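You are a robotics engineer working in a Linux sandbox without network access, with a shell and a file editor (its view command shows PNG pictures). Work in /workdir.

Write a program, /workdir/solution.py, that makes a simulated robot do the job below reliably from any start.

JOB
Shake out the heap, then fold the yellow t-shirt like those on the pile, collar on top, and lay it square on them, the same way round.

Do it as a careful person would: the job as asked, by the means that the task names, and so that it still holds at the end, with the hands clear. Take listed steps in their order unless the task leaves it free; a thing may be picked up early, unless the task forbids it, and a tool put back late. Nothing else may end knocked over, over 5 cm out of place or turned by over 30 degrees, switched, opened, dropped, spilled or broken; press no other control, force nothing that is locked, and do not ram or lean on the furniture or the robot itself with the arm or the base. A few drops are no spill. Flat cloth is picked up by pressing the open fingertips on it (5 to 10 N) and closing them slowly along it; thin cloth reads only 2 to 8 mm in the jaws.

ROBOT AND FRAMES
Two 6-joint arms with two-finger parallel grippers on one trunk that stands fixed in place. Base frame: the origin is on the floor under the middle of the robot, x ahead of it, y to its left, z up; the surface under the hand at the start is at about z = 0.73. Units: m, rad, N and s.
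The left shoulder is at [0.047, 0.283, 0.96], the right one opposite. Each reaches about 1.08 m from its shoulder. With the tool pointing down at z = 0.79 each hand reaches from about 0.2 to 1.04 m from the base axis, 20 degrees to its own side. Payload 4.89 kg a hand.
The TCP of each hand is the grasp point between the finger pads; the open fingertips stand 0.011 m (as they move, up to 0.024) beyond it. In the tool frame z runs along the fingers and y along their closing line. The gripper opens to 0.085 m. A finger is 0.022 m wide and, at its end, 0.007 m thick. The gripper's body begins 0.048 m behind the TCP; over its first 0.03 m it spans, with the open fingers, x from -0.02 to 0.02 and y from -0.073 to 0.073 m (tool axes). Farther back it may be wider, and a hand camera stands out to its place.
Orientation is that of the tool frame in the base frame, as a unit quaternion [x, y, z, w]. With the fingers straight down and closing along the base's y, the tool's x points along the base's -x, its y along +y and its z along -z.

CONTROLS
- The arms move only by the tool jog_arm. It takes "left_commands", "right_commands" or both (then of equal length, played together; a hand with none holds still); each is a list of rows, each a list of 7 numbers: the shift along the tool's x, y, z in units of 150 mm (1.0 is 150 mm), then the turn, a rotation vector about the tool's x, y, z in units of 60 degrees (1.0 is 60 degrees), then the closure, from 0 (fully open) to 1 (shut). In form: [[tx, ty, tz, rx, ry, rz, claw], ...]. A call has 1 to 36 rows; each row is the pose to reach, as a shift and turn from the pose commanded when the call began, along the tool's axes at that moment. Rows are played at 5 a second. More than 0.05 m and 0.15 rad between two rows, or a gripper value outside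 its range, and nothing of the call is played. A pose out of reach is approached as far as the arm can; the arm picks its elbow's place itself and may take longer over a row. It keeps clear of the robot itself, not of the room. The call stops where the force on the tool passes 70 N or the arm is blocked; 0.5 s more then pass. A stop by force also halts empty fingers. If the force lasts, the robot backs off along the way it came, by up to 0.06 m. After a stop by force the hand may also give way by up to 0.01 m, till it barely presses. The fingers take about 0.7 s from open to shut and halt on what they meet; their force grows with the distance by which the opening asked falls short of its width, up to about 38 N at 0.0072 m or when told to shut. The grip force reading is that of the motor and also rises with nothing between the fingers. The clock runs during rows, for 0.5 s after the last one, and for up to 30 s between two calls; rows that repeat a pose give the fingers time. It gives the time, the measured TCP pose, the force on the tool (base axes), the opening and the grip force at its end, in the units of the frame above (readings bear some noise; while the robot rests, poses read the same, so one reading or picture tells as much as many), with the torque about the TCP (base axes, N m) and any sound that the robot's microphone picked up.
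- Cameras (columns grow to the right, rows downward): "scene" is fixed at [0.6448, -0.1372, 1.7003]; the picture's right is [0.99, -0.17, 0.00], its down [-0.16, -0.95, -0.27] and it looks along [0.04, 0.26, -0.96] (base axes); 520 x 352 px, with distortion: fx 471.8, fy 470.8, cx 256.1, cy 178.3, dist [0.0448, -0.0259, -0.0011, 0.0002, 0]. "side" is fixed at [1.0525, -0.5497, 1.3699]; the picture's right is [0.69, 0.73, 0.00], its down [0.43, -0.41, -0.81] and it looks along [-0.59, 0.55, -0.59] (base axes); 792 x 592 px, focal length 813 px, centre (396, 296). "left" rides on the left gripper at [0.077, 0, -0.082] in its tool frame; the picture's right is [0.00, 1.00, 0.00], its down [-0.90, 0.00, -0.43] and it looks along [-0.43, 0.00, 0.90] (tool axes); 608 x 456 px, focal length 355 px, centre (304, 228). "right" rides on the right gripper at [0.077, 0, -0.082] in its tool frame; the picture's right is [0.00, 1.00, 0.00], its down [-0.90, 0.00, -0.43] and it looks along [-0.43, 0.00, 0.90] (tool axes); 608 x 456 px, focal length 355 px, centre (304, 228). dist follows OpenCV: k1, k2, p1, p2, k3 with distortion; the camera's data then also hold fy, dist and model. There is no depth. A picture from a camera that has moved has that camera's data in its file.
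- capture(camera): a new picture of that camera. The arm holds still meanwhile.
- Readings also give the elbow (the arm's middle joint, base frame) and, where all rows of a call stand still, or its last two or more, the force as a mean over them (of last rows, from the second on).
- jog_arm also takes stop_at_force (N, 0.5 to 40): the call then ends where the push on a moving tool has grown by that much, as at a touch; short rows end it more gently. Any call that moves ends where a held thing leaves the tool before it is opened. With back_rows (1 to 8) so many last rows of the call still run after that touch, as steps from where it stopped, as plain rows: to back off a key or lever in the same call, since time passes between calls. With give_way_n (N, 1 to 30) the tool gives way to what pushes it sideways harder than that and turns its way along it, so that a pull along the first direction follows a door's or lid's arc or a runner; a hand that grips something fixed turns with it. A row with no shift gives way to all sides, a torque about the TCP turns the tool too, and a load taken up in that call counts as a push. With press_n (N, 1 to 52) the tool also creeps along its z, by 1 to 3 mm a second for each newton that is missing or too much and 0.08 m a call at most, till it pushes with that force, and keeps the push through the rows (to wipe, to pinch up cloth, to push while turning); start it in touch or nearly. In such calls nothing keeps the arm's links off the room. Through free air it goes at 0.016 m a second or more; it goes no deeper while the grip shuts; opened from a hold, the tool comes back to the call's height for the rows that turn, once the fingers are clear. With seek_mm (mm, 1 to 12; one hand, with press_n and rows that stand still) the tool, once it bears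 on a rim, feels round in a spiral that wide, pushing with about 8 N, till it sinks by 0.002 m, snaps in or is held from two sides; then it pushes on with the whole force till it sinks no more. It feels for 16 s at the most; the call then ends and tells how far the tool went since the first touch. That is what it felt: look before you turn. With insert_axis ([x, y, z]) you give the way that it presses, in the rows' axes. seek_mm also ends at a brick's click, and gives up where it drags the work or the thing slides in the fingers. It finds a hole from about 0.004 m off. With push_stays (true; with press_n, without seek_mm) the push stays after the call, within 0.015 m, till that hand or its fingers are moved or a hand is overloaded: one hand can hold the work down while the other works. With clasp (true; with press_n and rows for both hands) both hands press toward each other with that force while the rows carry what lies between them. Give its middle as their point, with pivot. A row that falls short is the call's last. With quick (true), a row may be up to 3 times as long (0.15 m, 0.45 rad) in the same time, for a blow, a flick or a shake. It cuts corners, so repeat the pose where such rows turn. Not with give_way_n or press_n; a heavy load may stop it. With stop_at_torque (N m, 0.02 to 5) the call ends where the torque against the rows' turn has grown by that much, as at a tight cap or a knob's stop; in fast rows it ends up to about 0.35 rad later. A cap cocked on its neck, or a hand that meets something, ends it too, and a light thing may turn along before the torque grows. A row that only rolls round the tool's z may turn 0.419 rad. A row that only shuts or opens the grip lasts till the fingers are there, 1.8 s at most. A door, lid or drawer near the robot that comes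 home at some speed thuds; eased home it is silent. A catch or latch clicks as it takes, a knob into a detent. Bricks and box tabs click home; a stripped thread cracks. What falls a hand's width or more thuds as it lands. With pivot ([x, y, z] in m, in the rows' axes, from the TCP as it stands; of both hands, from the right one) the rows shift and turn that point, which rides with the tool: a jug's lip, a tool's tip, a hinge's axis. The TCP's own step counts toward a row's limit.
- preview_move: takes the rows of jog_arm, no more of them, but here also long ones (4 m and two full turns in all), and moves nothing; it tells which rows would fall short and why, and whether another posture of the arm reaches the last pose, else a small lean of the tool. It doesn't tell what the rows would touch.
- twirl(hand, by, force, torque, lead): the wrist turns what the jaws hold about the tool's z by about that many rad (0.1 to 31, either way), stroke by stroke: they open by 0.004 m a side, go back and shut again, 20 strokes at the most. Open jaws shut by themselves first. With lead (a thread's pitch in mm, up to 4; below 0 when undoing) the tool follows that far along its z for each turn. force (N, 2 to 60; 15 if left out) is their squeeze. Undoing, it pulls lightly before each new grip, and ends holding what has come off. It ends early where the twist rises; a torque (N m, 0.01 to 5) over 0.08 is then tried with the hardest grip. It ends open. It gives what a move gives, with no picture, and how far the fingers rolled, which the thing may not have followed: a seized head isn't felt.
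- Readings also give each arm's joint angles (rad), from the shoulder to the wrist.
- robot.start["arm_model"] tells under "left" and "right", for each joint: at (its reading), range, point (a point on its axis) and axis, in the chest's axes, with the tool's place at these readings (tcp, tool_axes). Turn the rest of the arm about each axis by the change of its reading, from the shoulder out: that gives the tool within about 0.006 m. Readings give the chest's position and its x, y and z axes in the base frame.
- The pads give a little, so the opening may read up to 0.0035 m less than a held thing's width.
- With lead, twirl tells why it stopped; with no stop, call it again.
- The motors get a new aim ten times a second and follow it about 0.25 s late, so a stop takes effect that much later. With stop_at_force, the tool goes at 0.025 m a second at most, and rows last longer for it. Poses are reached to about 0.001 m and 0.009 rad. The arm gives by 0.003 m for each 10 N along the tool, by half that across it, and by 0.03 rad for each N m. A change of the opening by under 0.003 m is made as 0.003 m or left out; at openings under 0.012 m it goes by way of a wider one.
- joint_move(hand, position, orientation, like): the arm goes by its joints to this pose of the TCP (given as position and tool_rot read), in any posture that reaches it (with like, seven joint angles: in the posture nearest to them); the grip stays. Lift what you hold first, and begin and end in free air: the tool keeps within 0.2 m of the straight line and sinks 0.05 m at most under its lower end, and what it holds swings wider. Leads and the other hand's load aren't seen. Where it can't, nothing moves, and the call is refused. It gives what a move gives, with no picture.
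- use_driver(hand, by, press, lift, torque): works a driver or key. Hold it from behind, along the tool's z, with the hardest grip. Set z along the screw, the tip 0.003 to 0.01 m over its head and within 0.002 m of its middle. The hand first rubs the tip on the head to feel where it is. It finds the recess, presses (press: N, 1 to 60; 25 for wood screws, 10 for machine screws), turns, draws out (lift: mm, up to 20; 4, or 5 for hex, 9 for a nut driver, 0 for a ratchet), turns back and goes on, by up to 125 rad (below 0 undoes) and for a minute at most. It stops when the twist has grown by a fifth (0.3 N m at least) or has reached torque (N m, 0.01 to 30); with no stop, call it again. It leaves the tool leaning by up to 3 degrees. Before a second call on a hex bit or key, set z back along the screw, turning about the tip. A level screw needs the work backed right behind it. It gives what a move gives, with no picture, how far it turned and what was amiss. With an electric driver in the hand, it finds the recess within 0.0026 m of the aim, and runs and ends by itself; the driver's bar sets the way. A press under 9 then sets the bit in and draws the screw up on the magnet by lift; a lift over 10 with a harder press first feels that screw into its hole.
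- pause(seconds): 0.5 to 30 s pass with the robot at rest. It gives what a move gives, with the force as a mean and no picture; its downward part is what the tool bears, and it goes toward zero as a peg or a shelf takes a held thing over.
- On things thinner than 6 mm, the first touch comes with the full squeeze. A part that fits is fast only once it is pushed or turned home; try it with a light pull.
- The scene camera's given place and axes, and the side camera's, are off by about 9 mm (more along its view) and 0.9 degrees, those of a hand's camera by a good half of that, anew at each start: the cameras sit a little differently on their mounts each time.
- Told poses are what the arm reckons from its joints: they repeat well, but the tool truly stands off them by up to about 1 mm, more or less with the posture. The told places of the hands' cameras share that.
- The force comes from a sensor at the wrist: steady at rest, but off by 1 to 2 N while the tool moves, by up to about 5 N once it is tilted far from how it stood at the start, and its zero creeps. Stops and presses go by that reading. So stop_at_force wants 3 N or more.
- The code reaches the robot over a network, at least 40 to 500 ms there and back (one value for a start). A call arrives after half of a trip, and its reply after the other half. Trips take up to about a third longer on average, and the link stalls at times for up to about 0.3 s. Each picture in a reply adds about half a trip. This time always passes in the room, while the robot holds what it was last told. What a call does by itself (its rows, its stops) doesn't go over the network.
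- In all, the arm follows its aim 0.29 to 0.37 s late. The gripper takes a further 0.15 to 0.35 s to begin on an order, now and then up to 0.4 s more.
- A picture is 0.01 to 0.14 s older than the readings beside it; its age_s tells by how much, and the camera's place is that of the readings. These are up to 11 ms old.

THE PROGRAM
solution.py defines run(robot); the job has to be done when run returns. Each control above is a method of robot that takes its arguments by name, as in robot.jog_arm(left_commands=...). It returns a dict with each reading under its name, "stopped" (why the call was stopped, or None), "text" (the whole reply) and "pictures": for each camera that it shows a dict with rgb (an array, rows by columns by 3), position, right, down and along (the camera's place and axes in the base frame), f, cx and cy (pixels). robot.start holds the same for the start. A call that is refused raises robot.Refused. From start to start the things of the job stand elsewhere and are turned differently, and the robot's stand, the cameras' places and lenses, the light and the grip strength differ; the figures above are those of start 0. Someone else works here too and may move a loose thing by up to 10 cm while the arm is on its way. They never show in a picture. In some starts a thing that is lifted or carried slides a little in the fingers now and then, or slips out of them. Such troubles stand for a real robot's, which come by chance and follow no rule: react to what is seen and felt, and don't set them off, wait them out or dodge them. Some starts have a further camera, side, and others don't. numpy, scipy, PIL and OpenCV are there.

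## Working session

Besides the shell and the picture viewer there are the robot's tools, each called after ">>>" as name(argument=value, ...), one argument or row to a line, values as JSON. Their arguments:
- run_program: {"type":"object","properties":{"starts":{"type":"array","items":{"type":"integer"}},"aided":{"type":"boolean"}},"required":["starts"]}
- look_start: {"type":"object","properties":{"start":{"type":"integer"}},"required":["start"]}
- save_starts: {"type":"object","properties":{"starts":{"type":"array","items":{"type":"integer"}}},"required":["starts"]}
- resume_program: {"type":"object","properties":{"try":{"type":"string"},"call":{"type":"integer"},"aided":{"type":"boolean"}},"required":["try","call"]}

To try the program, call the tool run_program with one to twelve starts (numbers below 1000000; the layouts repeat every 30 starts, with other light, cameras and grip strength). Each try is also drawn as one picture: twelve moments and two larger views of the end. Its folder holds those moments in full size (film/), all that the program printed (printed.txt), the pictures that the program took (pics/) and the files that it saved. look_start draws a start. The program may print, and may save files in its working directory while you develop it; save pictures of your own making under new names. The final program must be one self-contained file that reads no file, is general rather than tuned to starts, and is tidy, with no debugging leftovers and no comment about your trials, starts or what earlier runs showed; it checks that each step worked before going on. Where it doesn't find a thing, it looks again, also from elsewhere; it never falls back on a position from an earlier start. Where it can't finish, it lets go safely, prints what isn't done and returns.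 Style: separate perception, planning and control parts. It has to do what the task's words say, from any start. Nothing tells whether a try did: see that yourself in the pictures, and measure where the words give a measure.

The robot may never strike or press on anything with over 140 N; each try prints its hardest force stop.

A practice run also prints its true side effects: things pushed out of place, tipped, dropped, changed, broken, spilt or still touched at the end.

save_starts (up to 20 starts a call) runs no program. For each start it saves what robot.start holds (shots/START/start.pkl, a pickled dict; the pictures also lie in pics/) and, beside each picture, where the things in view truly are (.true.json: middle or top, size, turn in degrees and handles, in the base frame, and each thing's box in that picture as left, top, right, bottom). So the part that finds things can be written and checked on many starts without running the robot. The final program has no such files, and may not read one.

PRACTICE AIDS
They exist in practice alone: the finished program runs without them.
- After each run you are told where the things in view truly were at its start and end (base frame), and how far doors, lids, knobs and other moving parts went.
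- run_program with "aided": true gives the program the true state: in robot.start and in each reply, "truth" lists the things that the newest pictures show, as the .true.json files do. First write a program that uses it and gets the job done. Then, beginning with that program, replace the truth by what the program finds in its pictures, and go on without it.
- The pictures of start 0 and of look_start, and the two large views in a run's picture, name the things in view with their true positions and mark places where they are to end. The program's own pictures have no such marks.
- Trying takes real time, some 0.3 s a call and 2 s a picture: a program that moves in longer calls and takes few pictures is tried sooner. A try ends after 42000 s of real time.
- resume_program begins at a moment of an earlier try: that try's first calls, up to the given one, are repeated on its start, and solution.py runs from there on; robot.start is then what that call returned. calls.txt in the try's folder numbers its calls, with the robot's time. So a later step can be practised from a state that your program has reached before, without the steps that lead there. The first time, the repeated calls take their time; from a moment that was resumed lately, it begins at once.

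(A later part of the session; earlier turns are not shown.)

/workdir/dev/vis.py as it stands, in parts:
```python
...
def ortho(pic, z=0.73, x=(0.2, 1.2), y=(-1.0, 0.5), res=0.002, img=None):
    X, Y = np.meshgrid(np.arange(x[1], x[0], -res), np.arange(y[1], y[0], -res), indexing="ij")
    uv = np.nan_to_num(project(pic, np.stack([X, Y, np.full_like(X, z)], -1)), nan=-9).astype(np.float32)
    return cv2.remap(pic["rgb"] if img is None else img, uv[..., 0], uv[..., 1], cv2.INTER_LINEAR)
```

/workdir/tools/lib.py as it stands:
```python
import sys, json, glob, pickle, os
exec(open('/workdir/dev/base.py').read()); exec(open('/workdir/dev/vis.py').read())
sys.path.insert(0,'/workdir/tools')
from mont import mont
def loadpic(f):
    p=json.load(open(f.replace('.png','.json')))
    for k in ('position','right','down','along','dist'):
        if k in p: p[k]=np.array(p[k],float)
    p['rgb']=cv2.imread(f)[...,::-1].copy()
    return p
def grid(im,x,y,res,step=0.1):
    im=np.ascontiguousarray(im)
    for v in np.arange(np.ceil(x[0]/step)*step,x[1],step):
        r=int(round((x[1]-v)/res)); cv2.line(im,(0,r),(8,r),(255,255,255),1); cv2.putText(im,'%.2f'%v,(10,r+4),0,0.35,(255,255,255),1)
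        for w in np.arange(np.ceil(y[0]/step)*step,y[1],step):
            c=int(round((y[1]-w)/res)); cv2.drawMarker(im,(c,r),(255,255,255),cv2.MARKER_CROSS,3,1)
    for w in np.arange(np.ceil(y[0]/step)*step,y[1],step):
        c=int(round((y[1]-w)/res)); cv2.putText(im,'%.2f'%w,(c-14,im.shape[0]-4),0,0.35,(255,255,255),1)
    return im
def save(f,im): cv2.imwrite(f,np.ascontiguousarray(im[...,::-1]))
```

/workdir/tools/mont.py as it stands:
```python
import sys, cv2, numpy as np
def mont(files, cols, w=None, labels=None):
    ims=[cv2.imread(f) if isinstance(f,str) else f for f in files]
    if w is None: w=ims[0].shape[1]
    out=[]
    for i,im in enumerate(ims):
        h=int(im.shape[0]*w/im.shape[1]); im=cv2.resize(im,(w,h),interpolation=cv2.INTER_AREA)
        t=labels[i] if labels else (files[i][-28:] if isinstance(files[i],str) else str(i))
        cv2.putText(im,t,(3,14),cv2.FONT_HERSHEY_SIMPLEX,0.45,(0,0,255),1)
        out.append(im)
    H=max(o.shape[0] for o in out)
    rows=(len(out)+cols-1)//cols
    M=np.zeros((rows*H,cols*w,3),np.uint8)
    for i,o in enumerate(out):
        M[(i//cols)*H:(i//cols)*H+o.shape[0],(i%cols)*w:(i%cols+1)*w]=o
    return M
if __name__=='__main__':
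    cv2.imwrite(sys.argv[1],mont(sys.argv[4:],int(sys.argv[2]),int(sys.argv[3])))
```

>>> run_program(
  starts=[8,14,24,28],
  aided=true,
)

```text
start 8: the program crashed; ended at 25 s after 15 calls; force stops 0; side effects: shirt is still touched; picture: runs/006_start8/film.png
truly, at the start (base frame, m): yellow t-shirt middle [0.763, 0.068, 0.762], its own corners (two of the hem, then the upper outer ends) [[0.685, 0.077, 0.731], [0.757, 0.073, 0.731], [0.796, -0.038, 0.731], [0.722, 0.153, 0.731]], the middle of its top edge [0.842, 0.032, 0.735], 20% lying open; red tape gun middle [0.706, 0.524, 0.759], turned 10.0 degrees
truly, at the end (base frame, m): yellow t-shirt middle [0.803, -0.073, 1.208], its own corners (two of the hem, then the upper outer ends) [[0.792, 0.066, 1.025], [0.803, -0.228, 1.04], [0.805, -0.285, 1.266], [0.807, 0.103, 1.28]], the middle of its top edge [0.811, -0.07, 1.17], 13% lying open
jog 3 rows 57.3s l p[0.808 0.138 1.274] f[-6.7 -2.3 -1.9] o0.0059 r p[ 0.807 -0.304  1.273] f[-2.2  6.4 -0.8] o0.0044 stopped in row 1 (right hand): the force on the tool changed by as much as was asked; the commanded pose now lies on the row's line, as far along as the tool got right hand out of reach, approached as far as the arm can: row 1 (row 1: joint 3 at its end (1 is at the shoulder); short by 0.021 m and 0.0 rad) stopped in row 1 (right hand): the force on the tool changed by as much as was asked; the commanded pose now lies on the row's line, as far along as the tool got
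capture side taut 8.1s
   own [[0.793, 0.055, 1.01], [0.806, -0.232, 1.039], [0.807, -0.289, 1.26], [0.809, 0.113, 1.257]] neck [0.812, -0.073, 1.162] open 0.14 top 1.287 {}
capture scene taut 10.8s
   own [[0.792, 0.055, 1.01], [0.806, -0.232, 1.039], [0.807, -0.289, 1.26], [0.809, 0.113, 1.257]] neck [0.812, -0.073, 1.162] open 0.14 top 1.287 {}
capture right taut 9.3s
   own [[0.793, 0.055, 1.01], [0.806, -0.232, 1.039], [0.807, -0.289, 1.26], [0.809, 0.113, 1.257]] neck [0.812, -0.073, 1.162] open 0.14 top 1.287 {}
half 0.21315
24.5 jog 7 rows 69.7s l p[0.805 0.128 1.297] f[-7.4 -1.2 -2.2] o0.0059 r p[ 0.805 -0.3    1.279] f[-2.5  4.2 -1. ] o0.0044  left hand out of reach, approached as far as the arm can: row 3 (row 3: joint 3 at its end (1 is at the shoulder); short by 0.013 m and 0.0 rad) right hand out of reach, approached as far as the arm can: row 3 (row 3: joint 3 at its end (1 is at the shoulder); short by 0.031 m and 0.0 rad)
capture side shaken 6.2s
   own [[0.789, 0.066, 1.025], [0.803, -0.229, 1.041], [0.805, -0.285, 1.266], [0.807, 0.103, 1.28]] neck [0.811, -0.07, 1.17] open 0.14 top 1.305 {}
Traceback (most recent call last):
  File "solution.py", line 173, in run
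    a.play({s: [q[s] for q in seq] for s in SIDES})
    ~~~~~~^^^^^^^^^^^^^^^^^^^^^^^^^^^^^^^^^^^^^^^^^
  File "solution.py", line 54, in play
    self.last = self.robot.jog_arm(**args, **kw)
                ~~~~~~~~~~~~~~~~~~^^^^^^^^^^^^^^
Refused: row 1 steps farther than a row can; nothing moved

start 14: the program ran to its end; ended at 31 s after 18 calls; force stops 0; side effects: none; picture: runs/006_start14/film.png
truly, at the start (base frame, m): yellow t-shirt middle [0.566, 0.056, 0.762], its own corners (two of the hem, then the upper outer ends) [[0.492, 0.085, 0.731], [0.561, 0.062, 0.731], [0.569, -0.054, 0.731], [0.548, 0.149, 0.731]], the middle of its top edge [0.632, 0.001, 0.735], 20% lying open; red tape gun middle [0.556, 0.524, 0.759], turned 10.0 degrees; folded yellow t-shirt middle [0.488, -0.506, 0.769], turned -76.0 degrees; folded yellow t-shirt middle [0.492, -0.499, 0.748], turned -79.0 degrees; pile board middle [0.492, -0.501, 0.734], turned -78.0 degrees
truly, at the end (base frame, m): yellow t-shirt middle [0.362, -0.059, 0.737], its own corners (two of the hem, then the upper outer ends) [[0.55, 0.052, 0.736], [0.506, -0.243, 0.738], [0.303, -0.272, 0.737], [0.316, 0.119, 0.741]], the middle of its top edge [0.405, -0.062, 0.736], 62% lying open; folded yellow t-shirt middle [0.492, -0.499, 0.748], turned -79.0 degrees; folded yellow t-shirt middle [0.488, -0.506, 0.769], turned -76.0 degrees; pile board middle [0.492, -0.501, 0.734], turned -78.0 degrees
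[0.664, -0.076, 1.156] open 0.15 top 1.289 {}
21.0 jog 3 rows 47.0s l p[0.655 0.135 1.274] f[-1.9 -3.9 -0.3] o0.0059 r p[ 0.655 -0.31   1.276] f[-0.4  3.6  0.3] o0.0051 stopped in row 1 (left hand): the force on the tool changed by as much as was asked; the commanded pose now lies on the row's line, as far along as the tool got stopped in row 1 (left hand): the force on the tool changed by as much as was asked; the commanded pose now lies on the row's line, as far along as the tool got
capture side taut 6.9s
   own [[0.639, 0.055, 1.01], [0.654, -0.229, 1.032], [0.655, -0.294, 1.263], [0.657, 0.111, 1.256]] neck [0.657, -0.071, 1.16] open 0.13 top 1.29 {}
capture scene taut 8.2s
   own [[0.639, 0.055, 1.01], [0.654, -0.228, 1.032], [0.655, -0.294, 1.263], [0.657, 0.111, 1.256]] neck [0.658, -0.071, 1.16] open 0.13 top 1.29 {}
capture right taut 8.8s
   own [[0.64, 0.055, 1.01], [0.654, -0.229, 1.032], [0.655, -0.294, 1.263], [0.657, 0.111, 1.256]] neck [0.657, -0.071, 1.16] open 0.13 top 1.29 {}
half 0.21454999999999996
24.1 jog 7 rows 61.0s l p[0.656 0.128 1.28 ] f[-1.2 -1.9 -0.1] o0.0059 r p[ 0.656 -0.301  1.279] f[-0.2  1.5  0.4] o0.0051 
capture side shaken 7.0s
   own [[0.643, 0.062, 1.008], [0.655, -0.229, 1.028], [0.655, -0.284, 1.267], [0.657, 0.105, 1.263]] neck [0.664, -0.069, 1.158] open 0.14 top 1.294 {}
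28.9 jog 18 rows 102.7s l p[0.318 0.131 0.793] f[-1.1 -2.2 -0.4] o0.0059 r p[ 0.314 -0.3    0.792] f[0.4 1.  0.5] o0.0051  left hand out of reach, approached as far as the arm can: row 18 (row 18: the arm would meet the robot's body; short by 0.042 m and 0.0 rad) right hand out of reach, approached as far as the arm can: row 18 (row 18: the arm would meet the robot's body; short by 0.038 m and 0.0 rad)
capture side laid 7.3s
   own [[0.546, 0.052, 0.738], [0.517, -0.243, 0.736], [0.313, -0.283, 0.779], [0.319, 0.107, 0.776]] neck [0.403, -0.071, 0.736] open 0.53 top 0.806 {}
30.9 jog 18 rows 40.5s l p[0.317 0.131 0.793] f[-1.1 -0.7  0. ] o0.0378 r p[ 0.314 -0.3    0.792] f[ 0.3 -0.4  0.8] o0.0382  left hand out of reach, approached as far as the arm can: row 1 (row 1: the arm would meet the robot's body; short by 0.042 m and 0.0 rad) right hand out of reach, approached as far as the arm can: row 1 (row 1: the arm would meet the robot's body; short by 0.039 m and 0.0 rad)
capture right flat 1.3s
   own [[0.55, 0.052, 0.736], [0.506, -0.243, 0.738], [0.303, -0.272, 0.737], [0.316, 0.119, 0.741]] neck [0.405, -0.062, 0.736] open 0.62 top 0.767 {}

start 24: the program ran to its end; ended at 28 s after 18 calls; force stops 0; side effects: none; picture: runs/006_start24/film.png
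truly, at the start (base frame, m): yellow t-shirt middle [0.6, -0.017, 0.762], its own corners (two of the hem, then the upper outer ends) [[0.526, 0.011, 0.731], [0.596, -0.01, 0.731], [0.606, -0.127, 0.731], [0.581, 0.076, 0.731]], the middle of its top edge [0.668, -0.07, 0.735], 20% lying open; red tape gun middle [0.606, 0.474, 0.759], turned 10.0 degrees
truly, at the end (base frame, m): yellow t-shirt middle [0.404, -0.124, 0.738], its own corners (two of the hem, then the upper outer ends) [[0.58, 0.039, 0.732], [0.59, -0.275, 0.732], [0.334, -0.341, 0.736], [0.325, 0.054, 0.751]], the middle of its top edge [0.433, -0.131, 0.736], 63% lying open; red tape gun middle [0.606, 0.474, 0.759], turned 10.0 degrees
 0.5  5.4] o0.0455 
9.9 jog 7 rows 146.3s l p[0.578 0.084 0.758] f[-0.6 -2.  10.9] o0.0044 r p[ 0.61  -0.129  0.758] f[0.4 0.5 9.5] o0.0048 
capture left pinch 4.1s
   own [[0.526, 0.011, 0.731], [0.596, -0.012, 0.731], [0.606, -0.122, 0.734], [0.584, 0.075, 0.736]] neck [0.669, -0.072, 0.735] open 0.19 top 0.839 {}
13.6 jog 14 rows 107.0s l p[0.707 0.07  1.274] f[ 1.5 -1.7 -0.9] o0.0040 r p[ 0.706 -0.347  1.276] f[-0.2 -1.2  0.6] o0.0048 
capture side up 4.6s
   own [[0.695, 0.019, 0.992], [0.714, -0.277, 1.01], [0.706, -0.327, 1.26], [0.707, 0.049, 1.261]] neck [0.716, -0.126, 1.156] open 0.15 top 1.284 {}
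15.5 jog 3 rows 56.9s l p[0.707 0.09  1.276] f[ 1.5 -3.9 -1.1] o0.0040 r p[ 0.707 -0.366  1.277] f[0.1 0.6 0.2] o0.0048 stopped in row 1 (left hand): the force on the tool changed by as much as was asked; the commanded pose now lies on the row's line, as far along as the tool got stopped in row 1 (left hand): the force on the tool changed by as much as was asked; the commanded pose now lies on the row's line, as far along as the tool got
capture side taut 3.0s
   own [[0.695, 0.025, 0.998], [0.701, -0.266, 1.004], [0.706, -0.345, 1.261], [0.707, 0.068, 1.263]] neck [0.713, -0.123, 1.166] open 0.13 top 1.281 {}
capture scene taut 4.2s
   own [[0.694, 0.025, 0.999], [0.697, -0.268, 1.005], [0.706, -0.345, 1.261], [0.707, 0.068, 1.263]] neck [0.712, -0.123, 1.166] open 0.13 top 1.281 {}
capture right taut 4.7s
   own [[0.692, 0.025, 0.999], [0.696, -0.267, 1.004], [0.706, -0.345, 1.261], [0.707, 0.068, 1.263]] neck [0.71, -0.123, 1.166] open 0.13 top 1.281 {}
half 0.2196
18.1 jog 7 rows 58.8s l p[0.706 0.084 1.28 ] f[ 2.4 -2.8 -0.4] o0.0040 r p[ 0.706 -0.356  1.28 ] f[ 0.1 -0.5  0.2] o0.0048 
capture side shaken 2.8s
   own [[0.687, 0.033, 0.999], [0.692, -0.264, 0.999], [0.705, -0.336, 1.263], [0.706, 0.062, 1.268]] neck [0.714, -0.12, 1.162] open 0.14 top 1.285 {}
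22.5 jog 18 rows 107.5s l p[0.336 0.084 0.765] f[ 1.8 -2.1 -0.3] o0.0040 r p[ 0.336 -0.356  0.765] f[ 0.2 -0.8  0.7] o0.0048 
capture side laid 3.8s
   own [[0.586, 0.039, 0.732], [0.587, -0.272, 0.733], [0.336, -0.336, 0.749], [0.336, 0.062, 0.752]] neck [0.432, -0.123, 0.736] open 0.6 top 0.774 {}
27.7 jog 18 rows 47.9s l p[0.357 0.373 1.05 ] f[ 1.6 -1.7 -0.8] o0.0851 r p[ 0.527 -0.136  1.25 ] f[ 0.   0.2 -0.1] o0.0851 
capture right flat 1.5s
   own [[0.58, 0.039, 0.732], [0.59, -0.275, 0.732], [0.334, -0.341, 0.736], [0.325, 0.054, 0.751]] neck [0.433, -0.131, 0.736] open 0.63 top 0.77 {}

start 28: the program ran to its end; ended at 30 s after 18 calls; force stops 0; side effects: none; picture: runs/006_start28/film.png
truly, at the start (base frame, m): yellow t-shirt middle [0.708, 0.085, 0.762], its own corners (two of the hem, then the upper outer ends) [[0.631, 0.103, 0.731], [0.703, 0.091, 0.731], [0.728, -0.023, 0.731], [0.677, 0.174, 0.731]], the middle of its top edge [0.783, 0.04, 0.735], 20% lying open; red tape gun middle [0.656, 0.524, 0.759], turned 10.0 degrees
truly, at the end (base frame, m): yellow t-shirt middle [0.448, -0.064, 0.737], its own corners (two of the hem, then the upper outer ends) [[0.635, 0.085, 0.732], [0.623, -0.23, 0.733], [0.373, -0.278, 0.739], [0.384, 0.111, 0.744]], the middle of its top edge [0.475, -0.072, 0.736], 64% lying open; red tape gun middle [0.656, 0.524, 0.759], turned 10.0 degrees
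 
10.8 jog 7 rows 155.5s l p[0.672 0.181 0.758] f[-3.4 -1.7 15.4] o0.0040 r p[ 0.732 -0.024  0.758] f[ 0.1 -0.3  9.6] o0.0040 
capture left pinch 6.5s
   own [[0.631, 0.103, 0.731], [0.703, 0.09, 0.731], [0.729, -0.02, 0.738], [0.679, 0.175, 0.731]] neck [0.783, 0.039, 0.735] open 0.19 top 0.839 {}
14.9 jog 15 rows 131.3s l p[0.757 0.119 1.273] f[-1.1 -1.1 -1.3] o0.0035 r p[ 0.758 -0.295  1.276] f[-0.8  1.2  0.3] o0.0040 
capture side up 6.5s
   own [[0.735, 0.054, 0.992], [0.737, -0.205, 1.036], [0.757, -0.279, 1.262], [0.759, 0.097, 1.253]] neck [0.771, -0.077, 1.157] open 0.17 top 1.282 {}
17.0 jog 3 rows 52.9s l p[0.758 0.136 1.274] f[ 0.4 -3.1 -1.2] o0.0035 r p[ 0.758 -0.311  1.276] f[-0.6  2.2  0. ] o0.0040 stopped in row 1 (left hand): the force on the tool changed by as much as was asked; the commanded pose now lies on the row's line, as far along as the tool got stopped in row 1 (left hand): the force on the tool changed by as much as was asked; the commanded pose now lies on the row's line, as far along as the tool got
capture side taut 6.0s
   own [[0.746, 0.067, 0.996], [0.75, -0.225, 1.011], [0.758, -0.295, 1.262], [0.758, 0.114, 1.254]] neck [0.765, -0.075, 1.169] open 0.14 top 1.282 {}
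capture scene taut 7.1s
   own [[0.745, 0.068, 0.996], [0.75, -0.224, 1.011], [0.758, -0.295, 1.262], [0.758, 0.114, 1.254]] neck [0.767, -0.076, 1.169] open 0.13 top 1.282 {}
capture right taut 6.8s
   own [[0.743, 0.068, 0.996], [0.746, -0.225, 1.011], [0.757, -0.295, 1.262], [0.758, 0.114, 1.254]] neck [0.766, -0.076, 1.169] open 0.14 top 1.282 {}
half 0.21549999999999997
20.3 jog 7 rows 66.5s l p[0.756 0.13  1.28 ] f[ 0.7 -0.8 -0.7] o0.0035 r p[ 0.756 -0.301  1.28 ] f[-1.   1.1 -0.1] o0.0040 
capture side shaken 5.3s
   own [[0.74, 0.074, 0.998], [0.749, -0.222, 1.007], [0.755, -0.286, 1.267], [0.757, 0.107, 1.26]] neck [0.77, -0.074, 1.167] open 0.14 top 1.287 {}
24.9 jog 18 rows 117.7s l p[0.385 0.128 0.766] f[ 0.3 -0.3 -0.7] o0.0035 r p[ 0.387 -0.302  0.764] f[-0.6  0.8  0.6] o0.0040 
capture side laid 6.1s
   own [[0.634, 0.085, 0.734], [0.629, -0.231, 0.733], [0.387, -0.287, 0.751], [0.387, 0.106, 0.746]] neck [0.477, -0.076, 0.736] open 0.58 top 0.776 {}
29.6 jog 18 rows 44.0s l p[0.405 0.423 1.05 ] f[-0.1 -0.4 -0.4] o0.0853 r p[ 0.576 -0.085  1.249] f[-0.3  0.  -0.1] o0.0848 
capture right flat 1.8s
   own [[0.635, 0.085, 0.732], [0.623, -0.23, 0.733], [0.373, -0.278, 0.739], [0.384, 0.111, 0.744]] neck [0.475, -0.072, 0.736] open 0.64 top 0.771 {}
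```

```bash
ls -la --time-style=full-iso /workdir/runs/*/printed.txt
```

```text
-rw-r--r-- 1 agent agent 5202 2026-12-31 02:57:10.665872977 +0000 /workdir/runs/004_start0/printed.txt
-rw-r--r-- 1 agent agent 2401 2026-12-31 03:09:31.931700192 +0000 /workdir/runs/005_start0/printed.txt
-rw-r--r-- 1 agent agent 3674 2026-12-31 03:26:38.705441697 +0000 /workdir/runs/006_start14/printed.txt
-rw-r--r-- 1 agent agent 3107 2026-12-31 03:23:40.015293108 +0000 /workdir/runs/006_start24/printed.txt
-rw-r--r-- 1 agent agent 3121 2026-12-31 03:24:43.402299686 +0000 /workdir/runs/006_start28/printed.txt
-rw-r--r-- 1 agent agent 3724 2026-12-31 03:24:17.159576548 +0000 /workdir/runs/006_start8/printed.txt
```

```bash
cd /workdir/runs; ls 006_start24/pics/*.png 006_start8/pics/*.png | tr '\n' ' '; head -12 006_start24/printed.txt | cut -c1-200; python3 ../tools/mont.py ../tmp/a.png 3 608 006_start14/pics/*_side.png  $(ls 006_start14/pics/*_right.png | tail -1) $(ls 006_start24/pics/*_right.png | tail -1) $(ls 006_start28/pics/*_right.png | tail -1) $(ls 006_start24/pics/*_side.png | tail -2 | head -1)
```

```text
006_start24/pics/000_left.png 006_start24/pics/000_right.png 006_start24/pics/000_scene.png 006_start24/pics/000_side.png 006_start24/pics/002_right.png 006_start24/pics/003_left.png 006_start24/pics/007_left.png 006_start24/pics/010_side.png 006_start24/pics/012_side.png 006_start24/pics/013_scene.png 006_start24/pics/014_right.png 006_start24/pics/016_side.png 006_start24/pics/019_side.png 006_start24/pics/022_right.png 006_start8/pics/000_left.png 006_start8/pics/000_right.png 006_start8/pics/000_scene.png 006_start8/pics/000_side.png 006_start8/pics/002_right.png 006_start8/pics/003_left.png 006_start8/pics/008_left.png 006_start8/pics/010_side.png 006_start8/pics/013_side.png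 006_start8/pics/014_scene.png 006_start8/pics/015_right.png 006_start8/pics/017_side.png th -0.034574553207846526 wide False
3.7 jog 15 rows 7.8s l p[0.578 0.084 0.913] f[ 0.8 -0.2 -0.5] o0.0504 r p[ 0.608 -0.129  0.914] f[-0.1 -0.5  0.6] o0.0451 
capture right pre 1.2s
   own [[0.526, 0.011, 0.731], [0.596, -0.01, 0.731], [0.606, -0.127, 0.731], [0.581, 0.076, 0.731]] neck [0.668, -0.07, 0.735] open 0.2 top 0.841 {}
capture left pre 0.9s
   own [[0.526, 0.011, 0.731], [0.596, -0.01, 0.731], [0.606, -0.127, 0.731], [0.581, 0.076, 0.731]] neck [0.668, -0.07, 0.735] open 0.2 top 0.841 {}
6.0 jog 7 rows 29.0s l p[0.578 0.084 0.755] f[ 0.3 -0.3  6.1] o0.0508 r p[ 0.609 -0.129  0.755] f[-0.9  0.5  5.4] o0.0455 
9.9 jog 7 rows 146.3s l p[0.578 0.084 0.758] f[-0.6 -2.  10.9] o0.0044 r p[ 0.61  -0.129  0.758] f[0.4 0.5 9.5] o0.0048 
capture left pinch 4.1s
   own [[0.526, 0.011, 0.731], [0.596, -0.012, 0.731], [0.606, -0.122, 0.734], [0.584, 0.075, 0.736]] neck [0.669, -0.072, 0.735] open 0.19 top 0.839 {}
13.6 jog 14 rows 107.0s l p[0.707 0.07  1.274] f[ 1.5 -1.7 -0.9] o0.0040 r p[ 0.706 -0.347  1.276] f[-0.2 -1.2  0.6] o0.0048 
capture side up 4.6s
```

View /workdir/tmp/a.png

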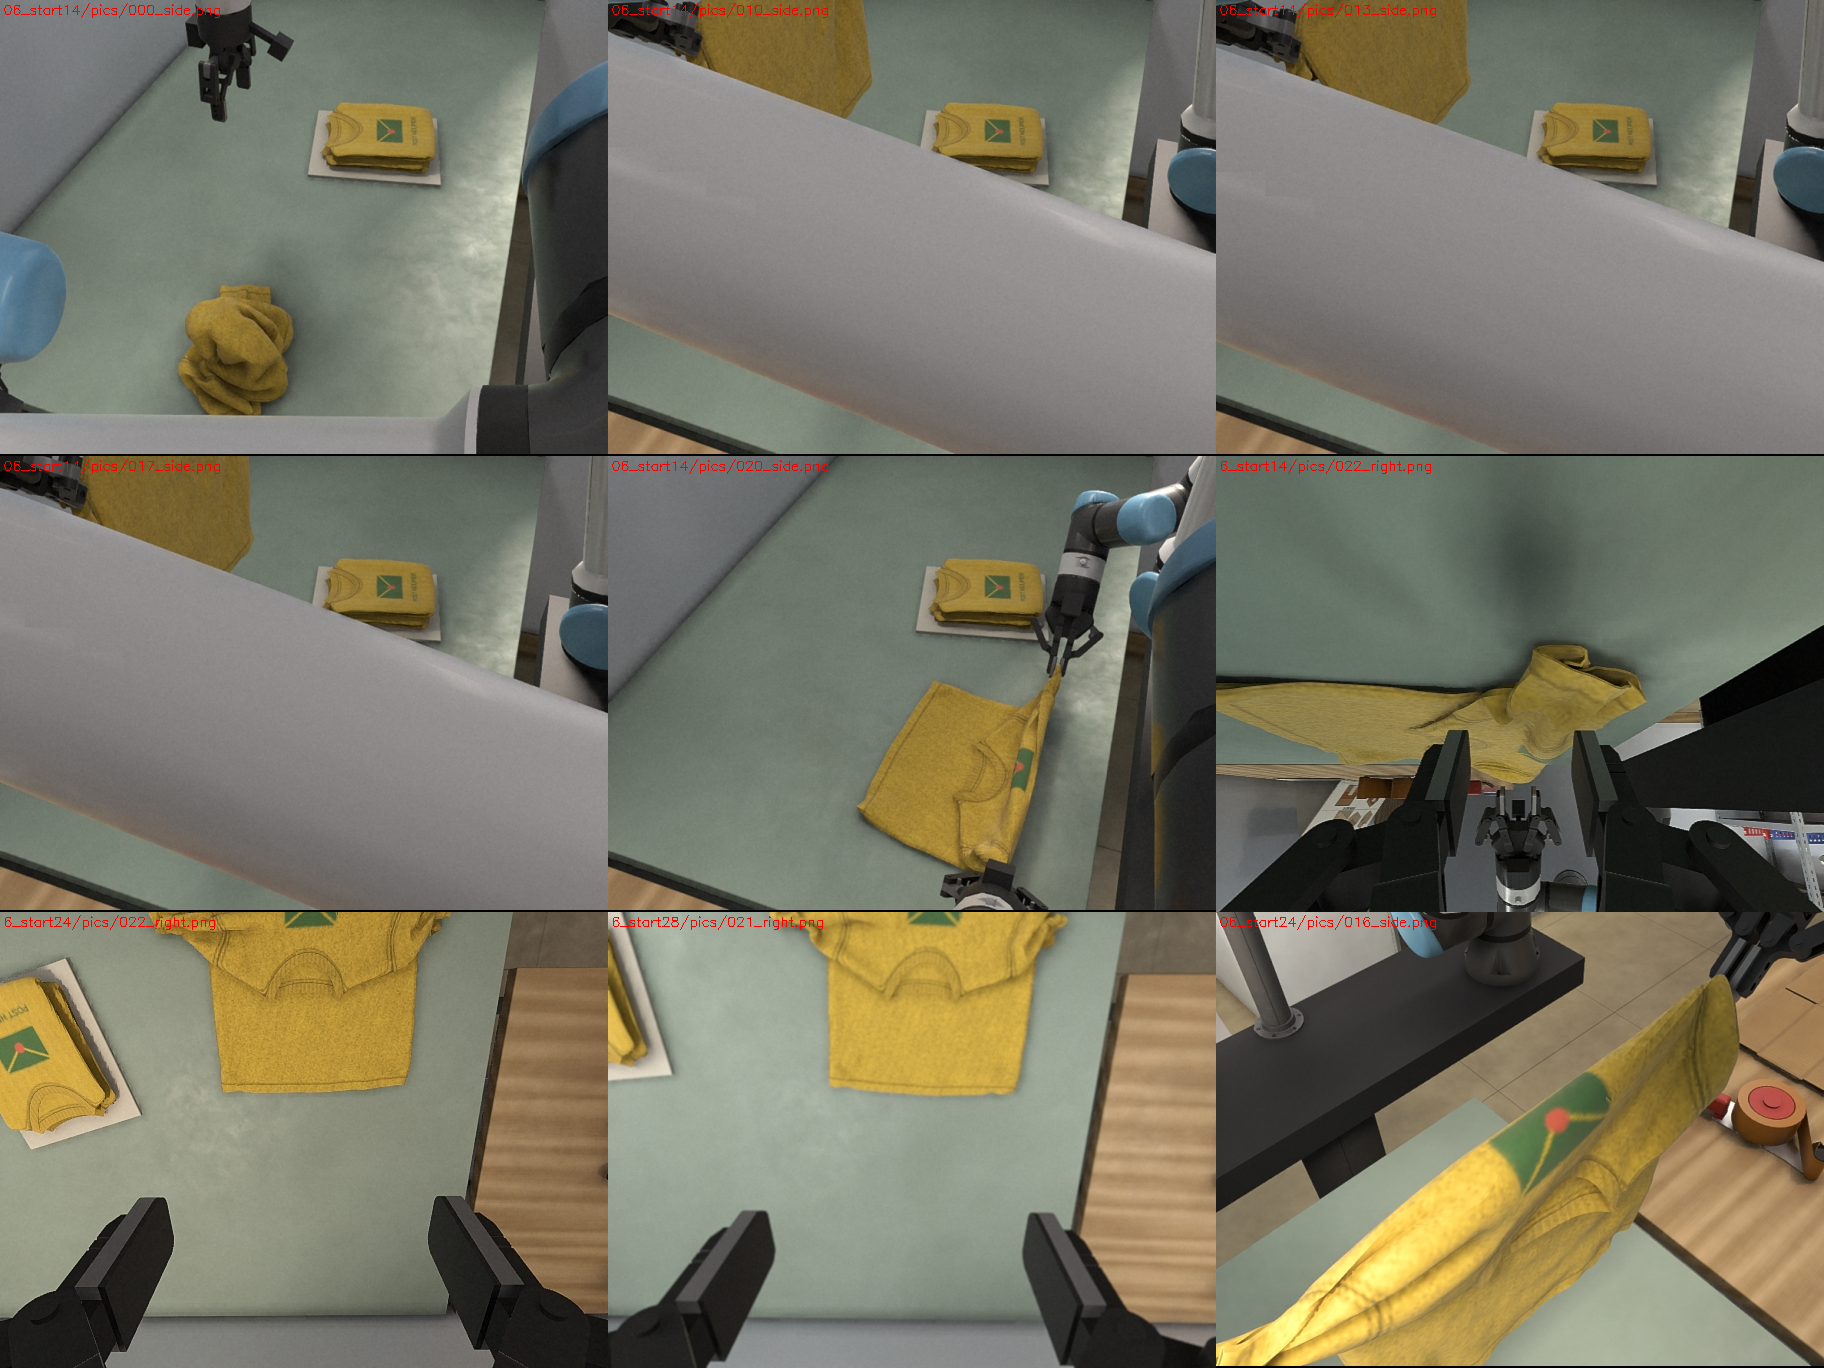

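```bash
cd /workdir; python3 - <<'E'
exec(open('/workdir/tools/lib.py').read())
x=(0.25,0.7);y=(-0.4,0.2);r=0.00075
ims=[grid(ortho(loadpic(f),z=0.735,x=x,y=y,res=r),x,y,r,0.05) for f in ('runs/006_start24/pics/022_right.png','runs/006_start28/pics/021_right.png')]
b=[cv2.resize(cv2.imread(f)[...,::-1],(533,400)) for f in ('runs/006_start24/pics/002_right.png','runs/006_start24/pics/003_left.png','runs/006_start24/pics/007_left.png')]
A=np.hstack(ims);B=np.hstack(b)
save('tmp/a.png',np.vstack([A[:,:1599],B]))
E
```

```text
(no output)
```

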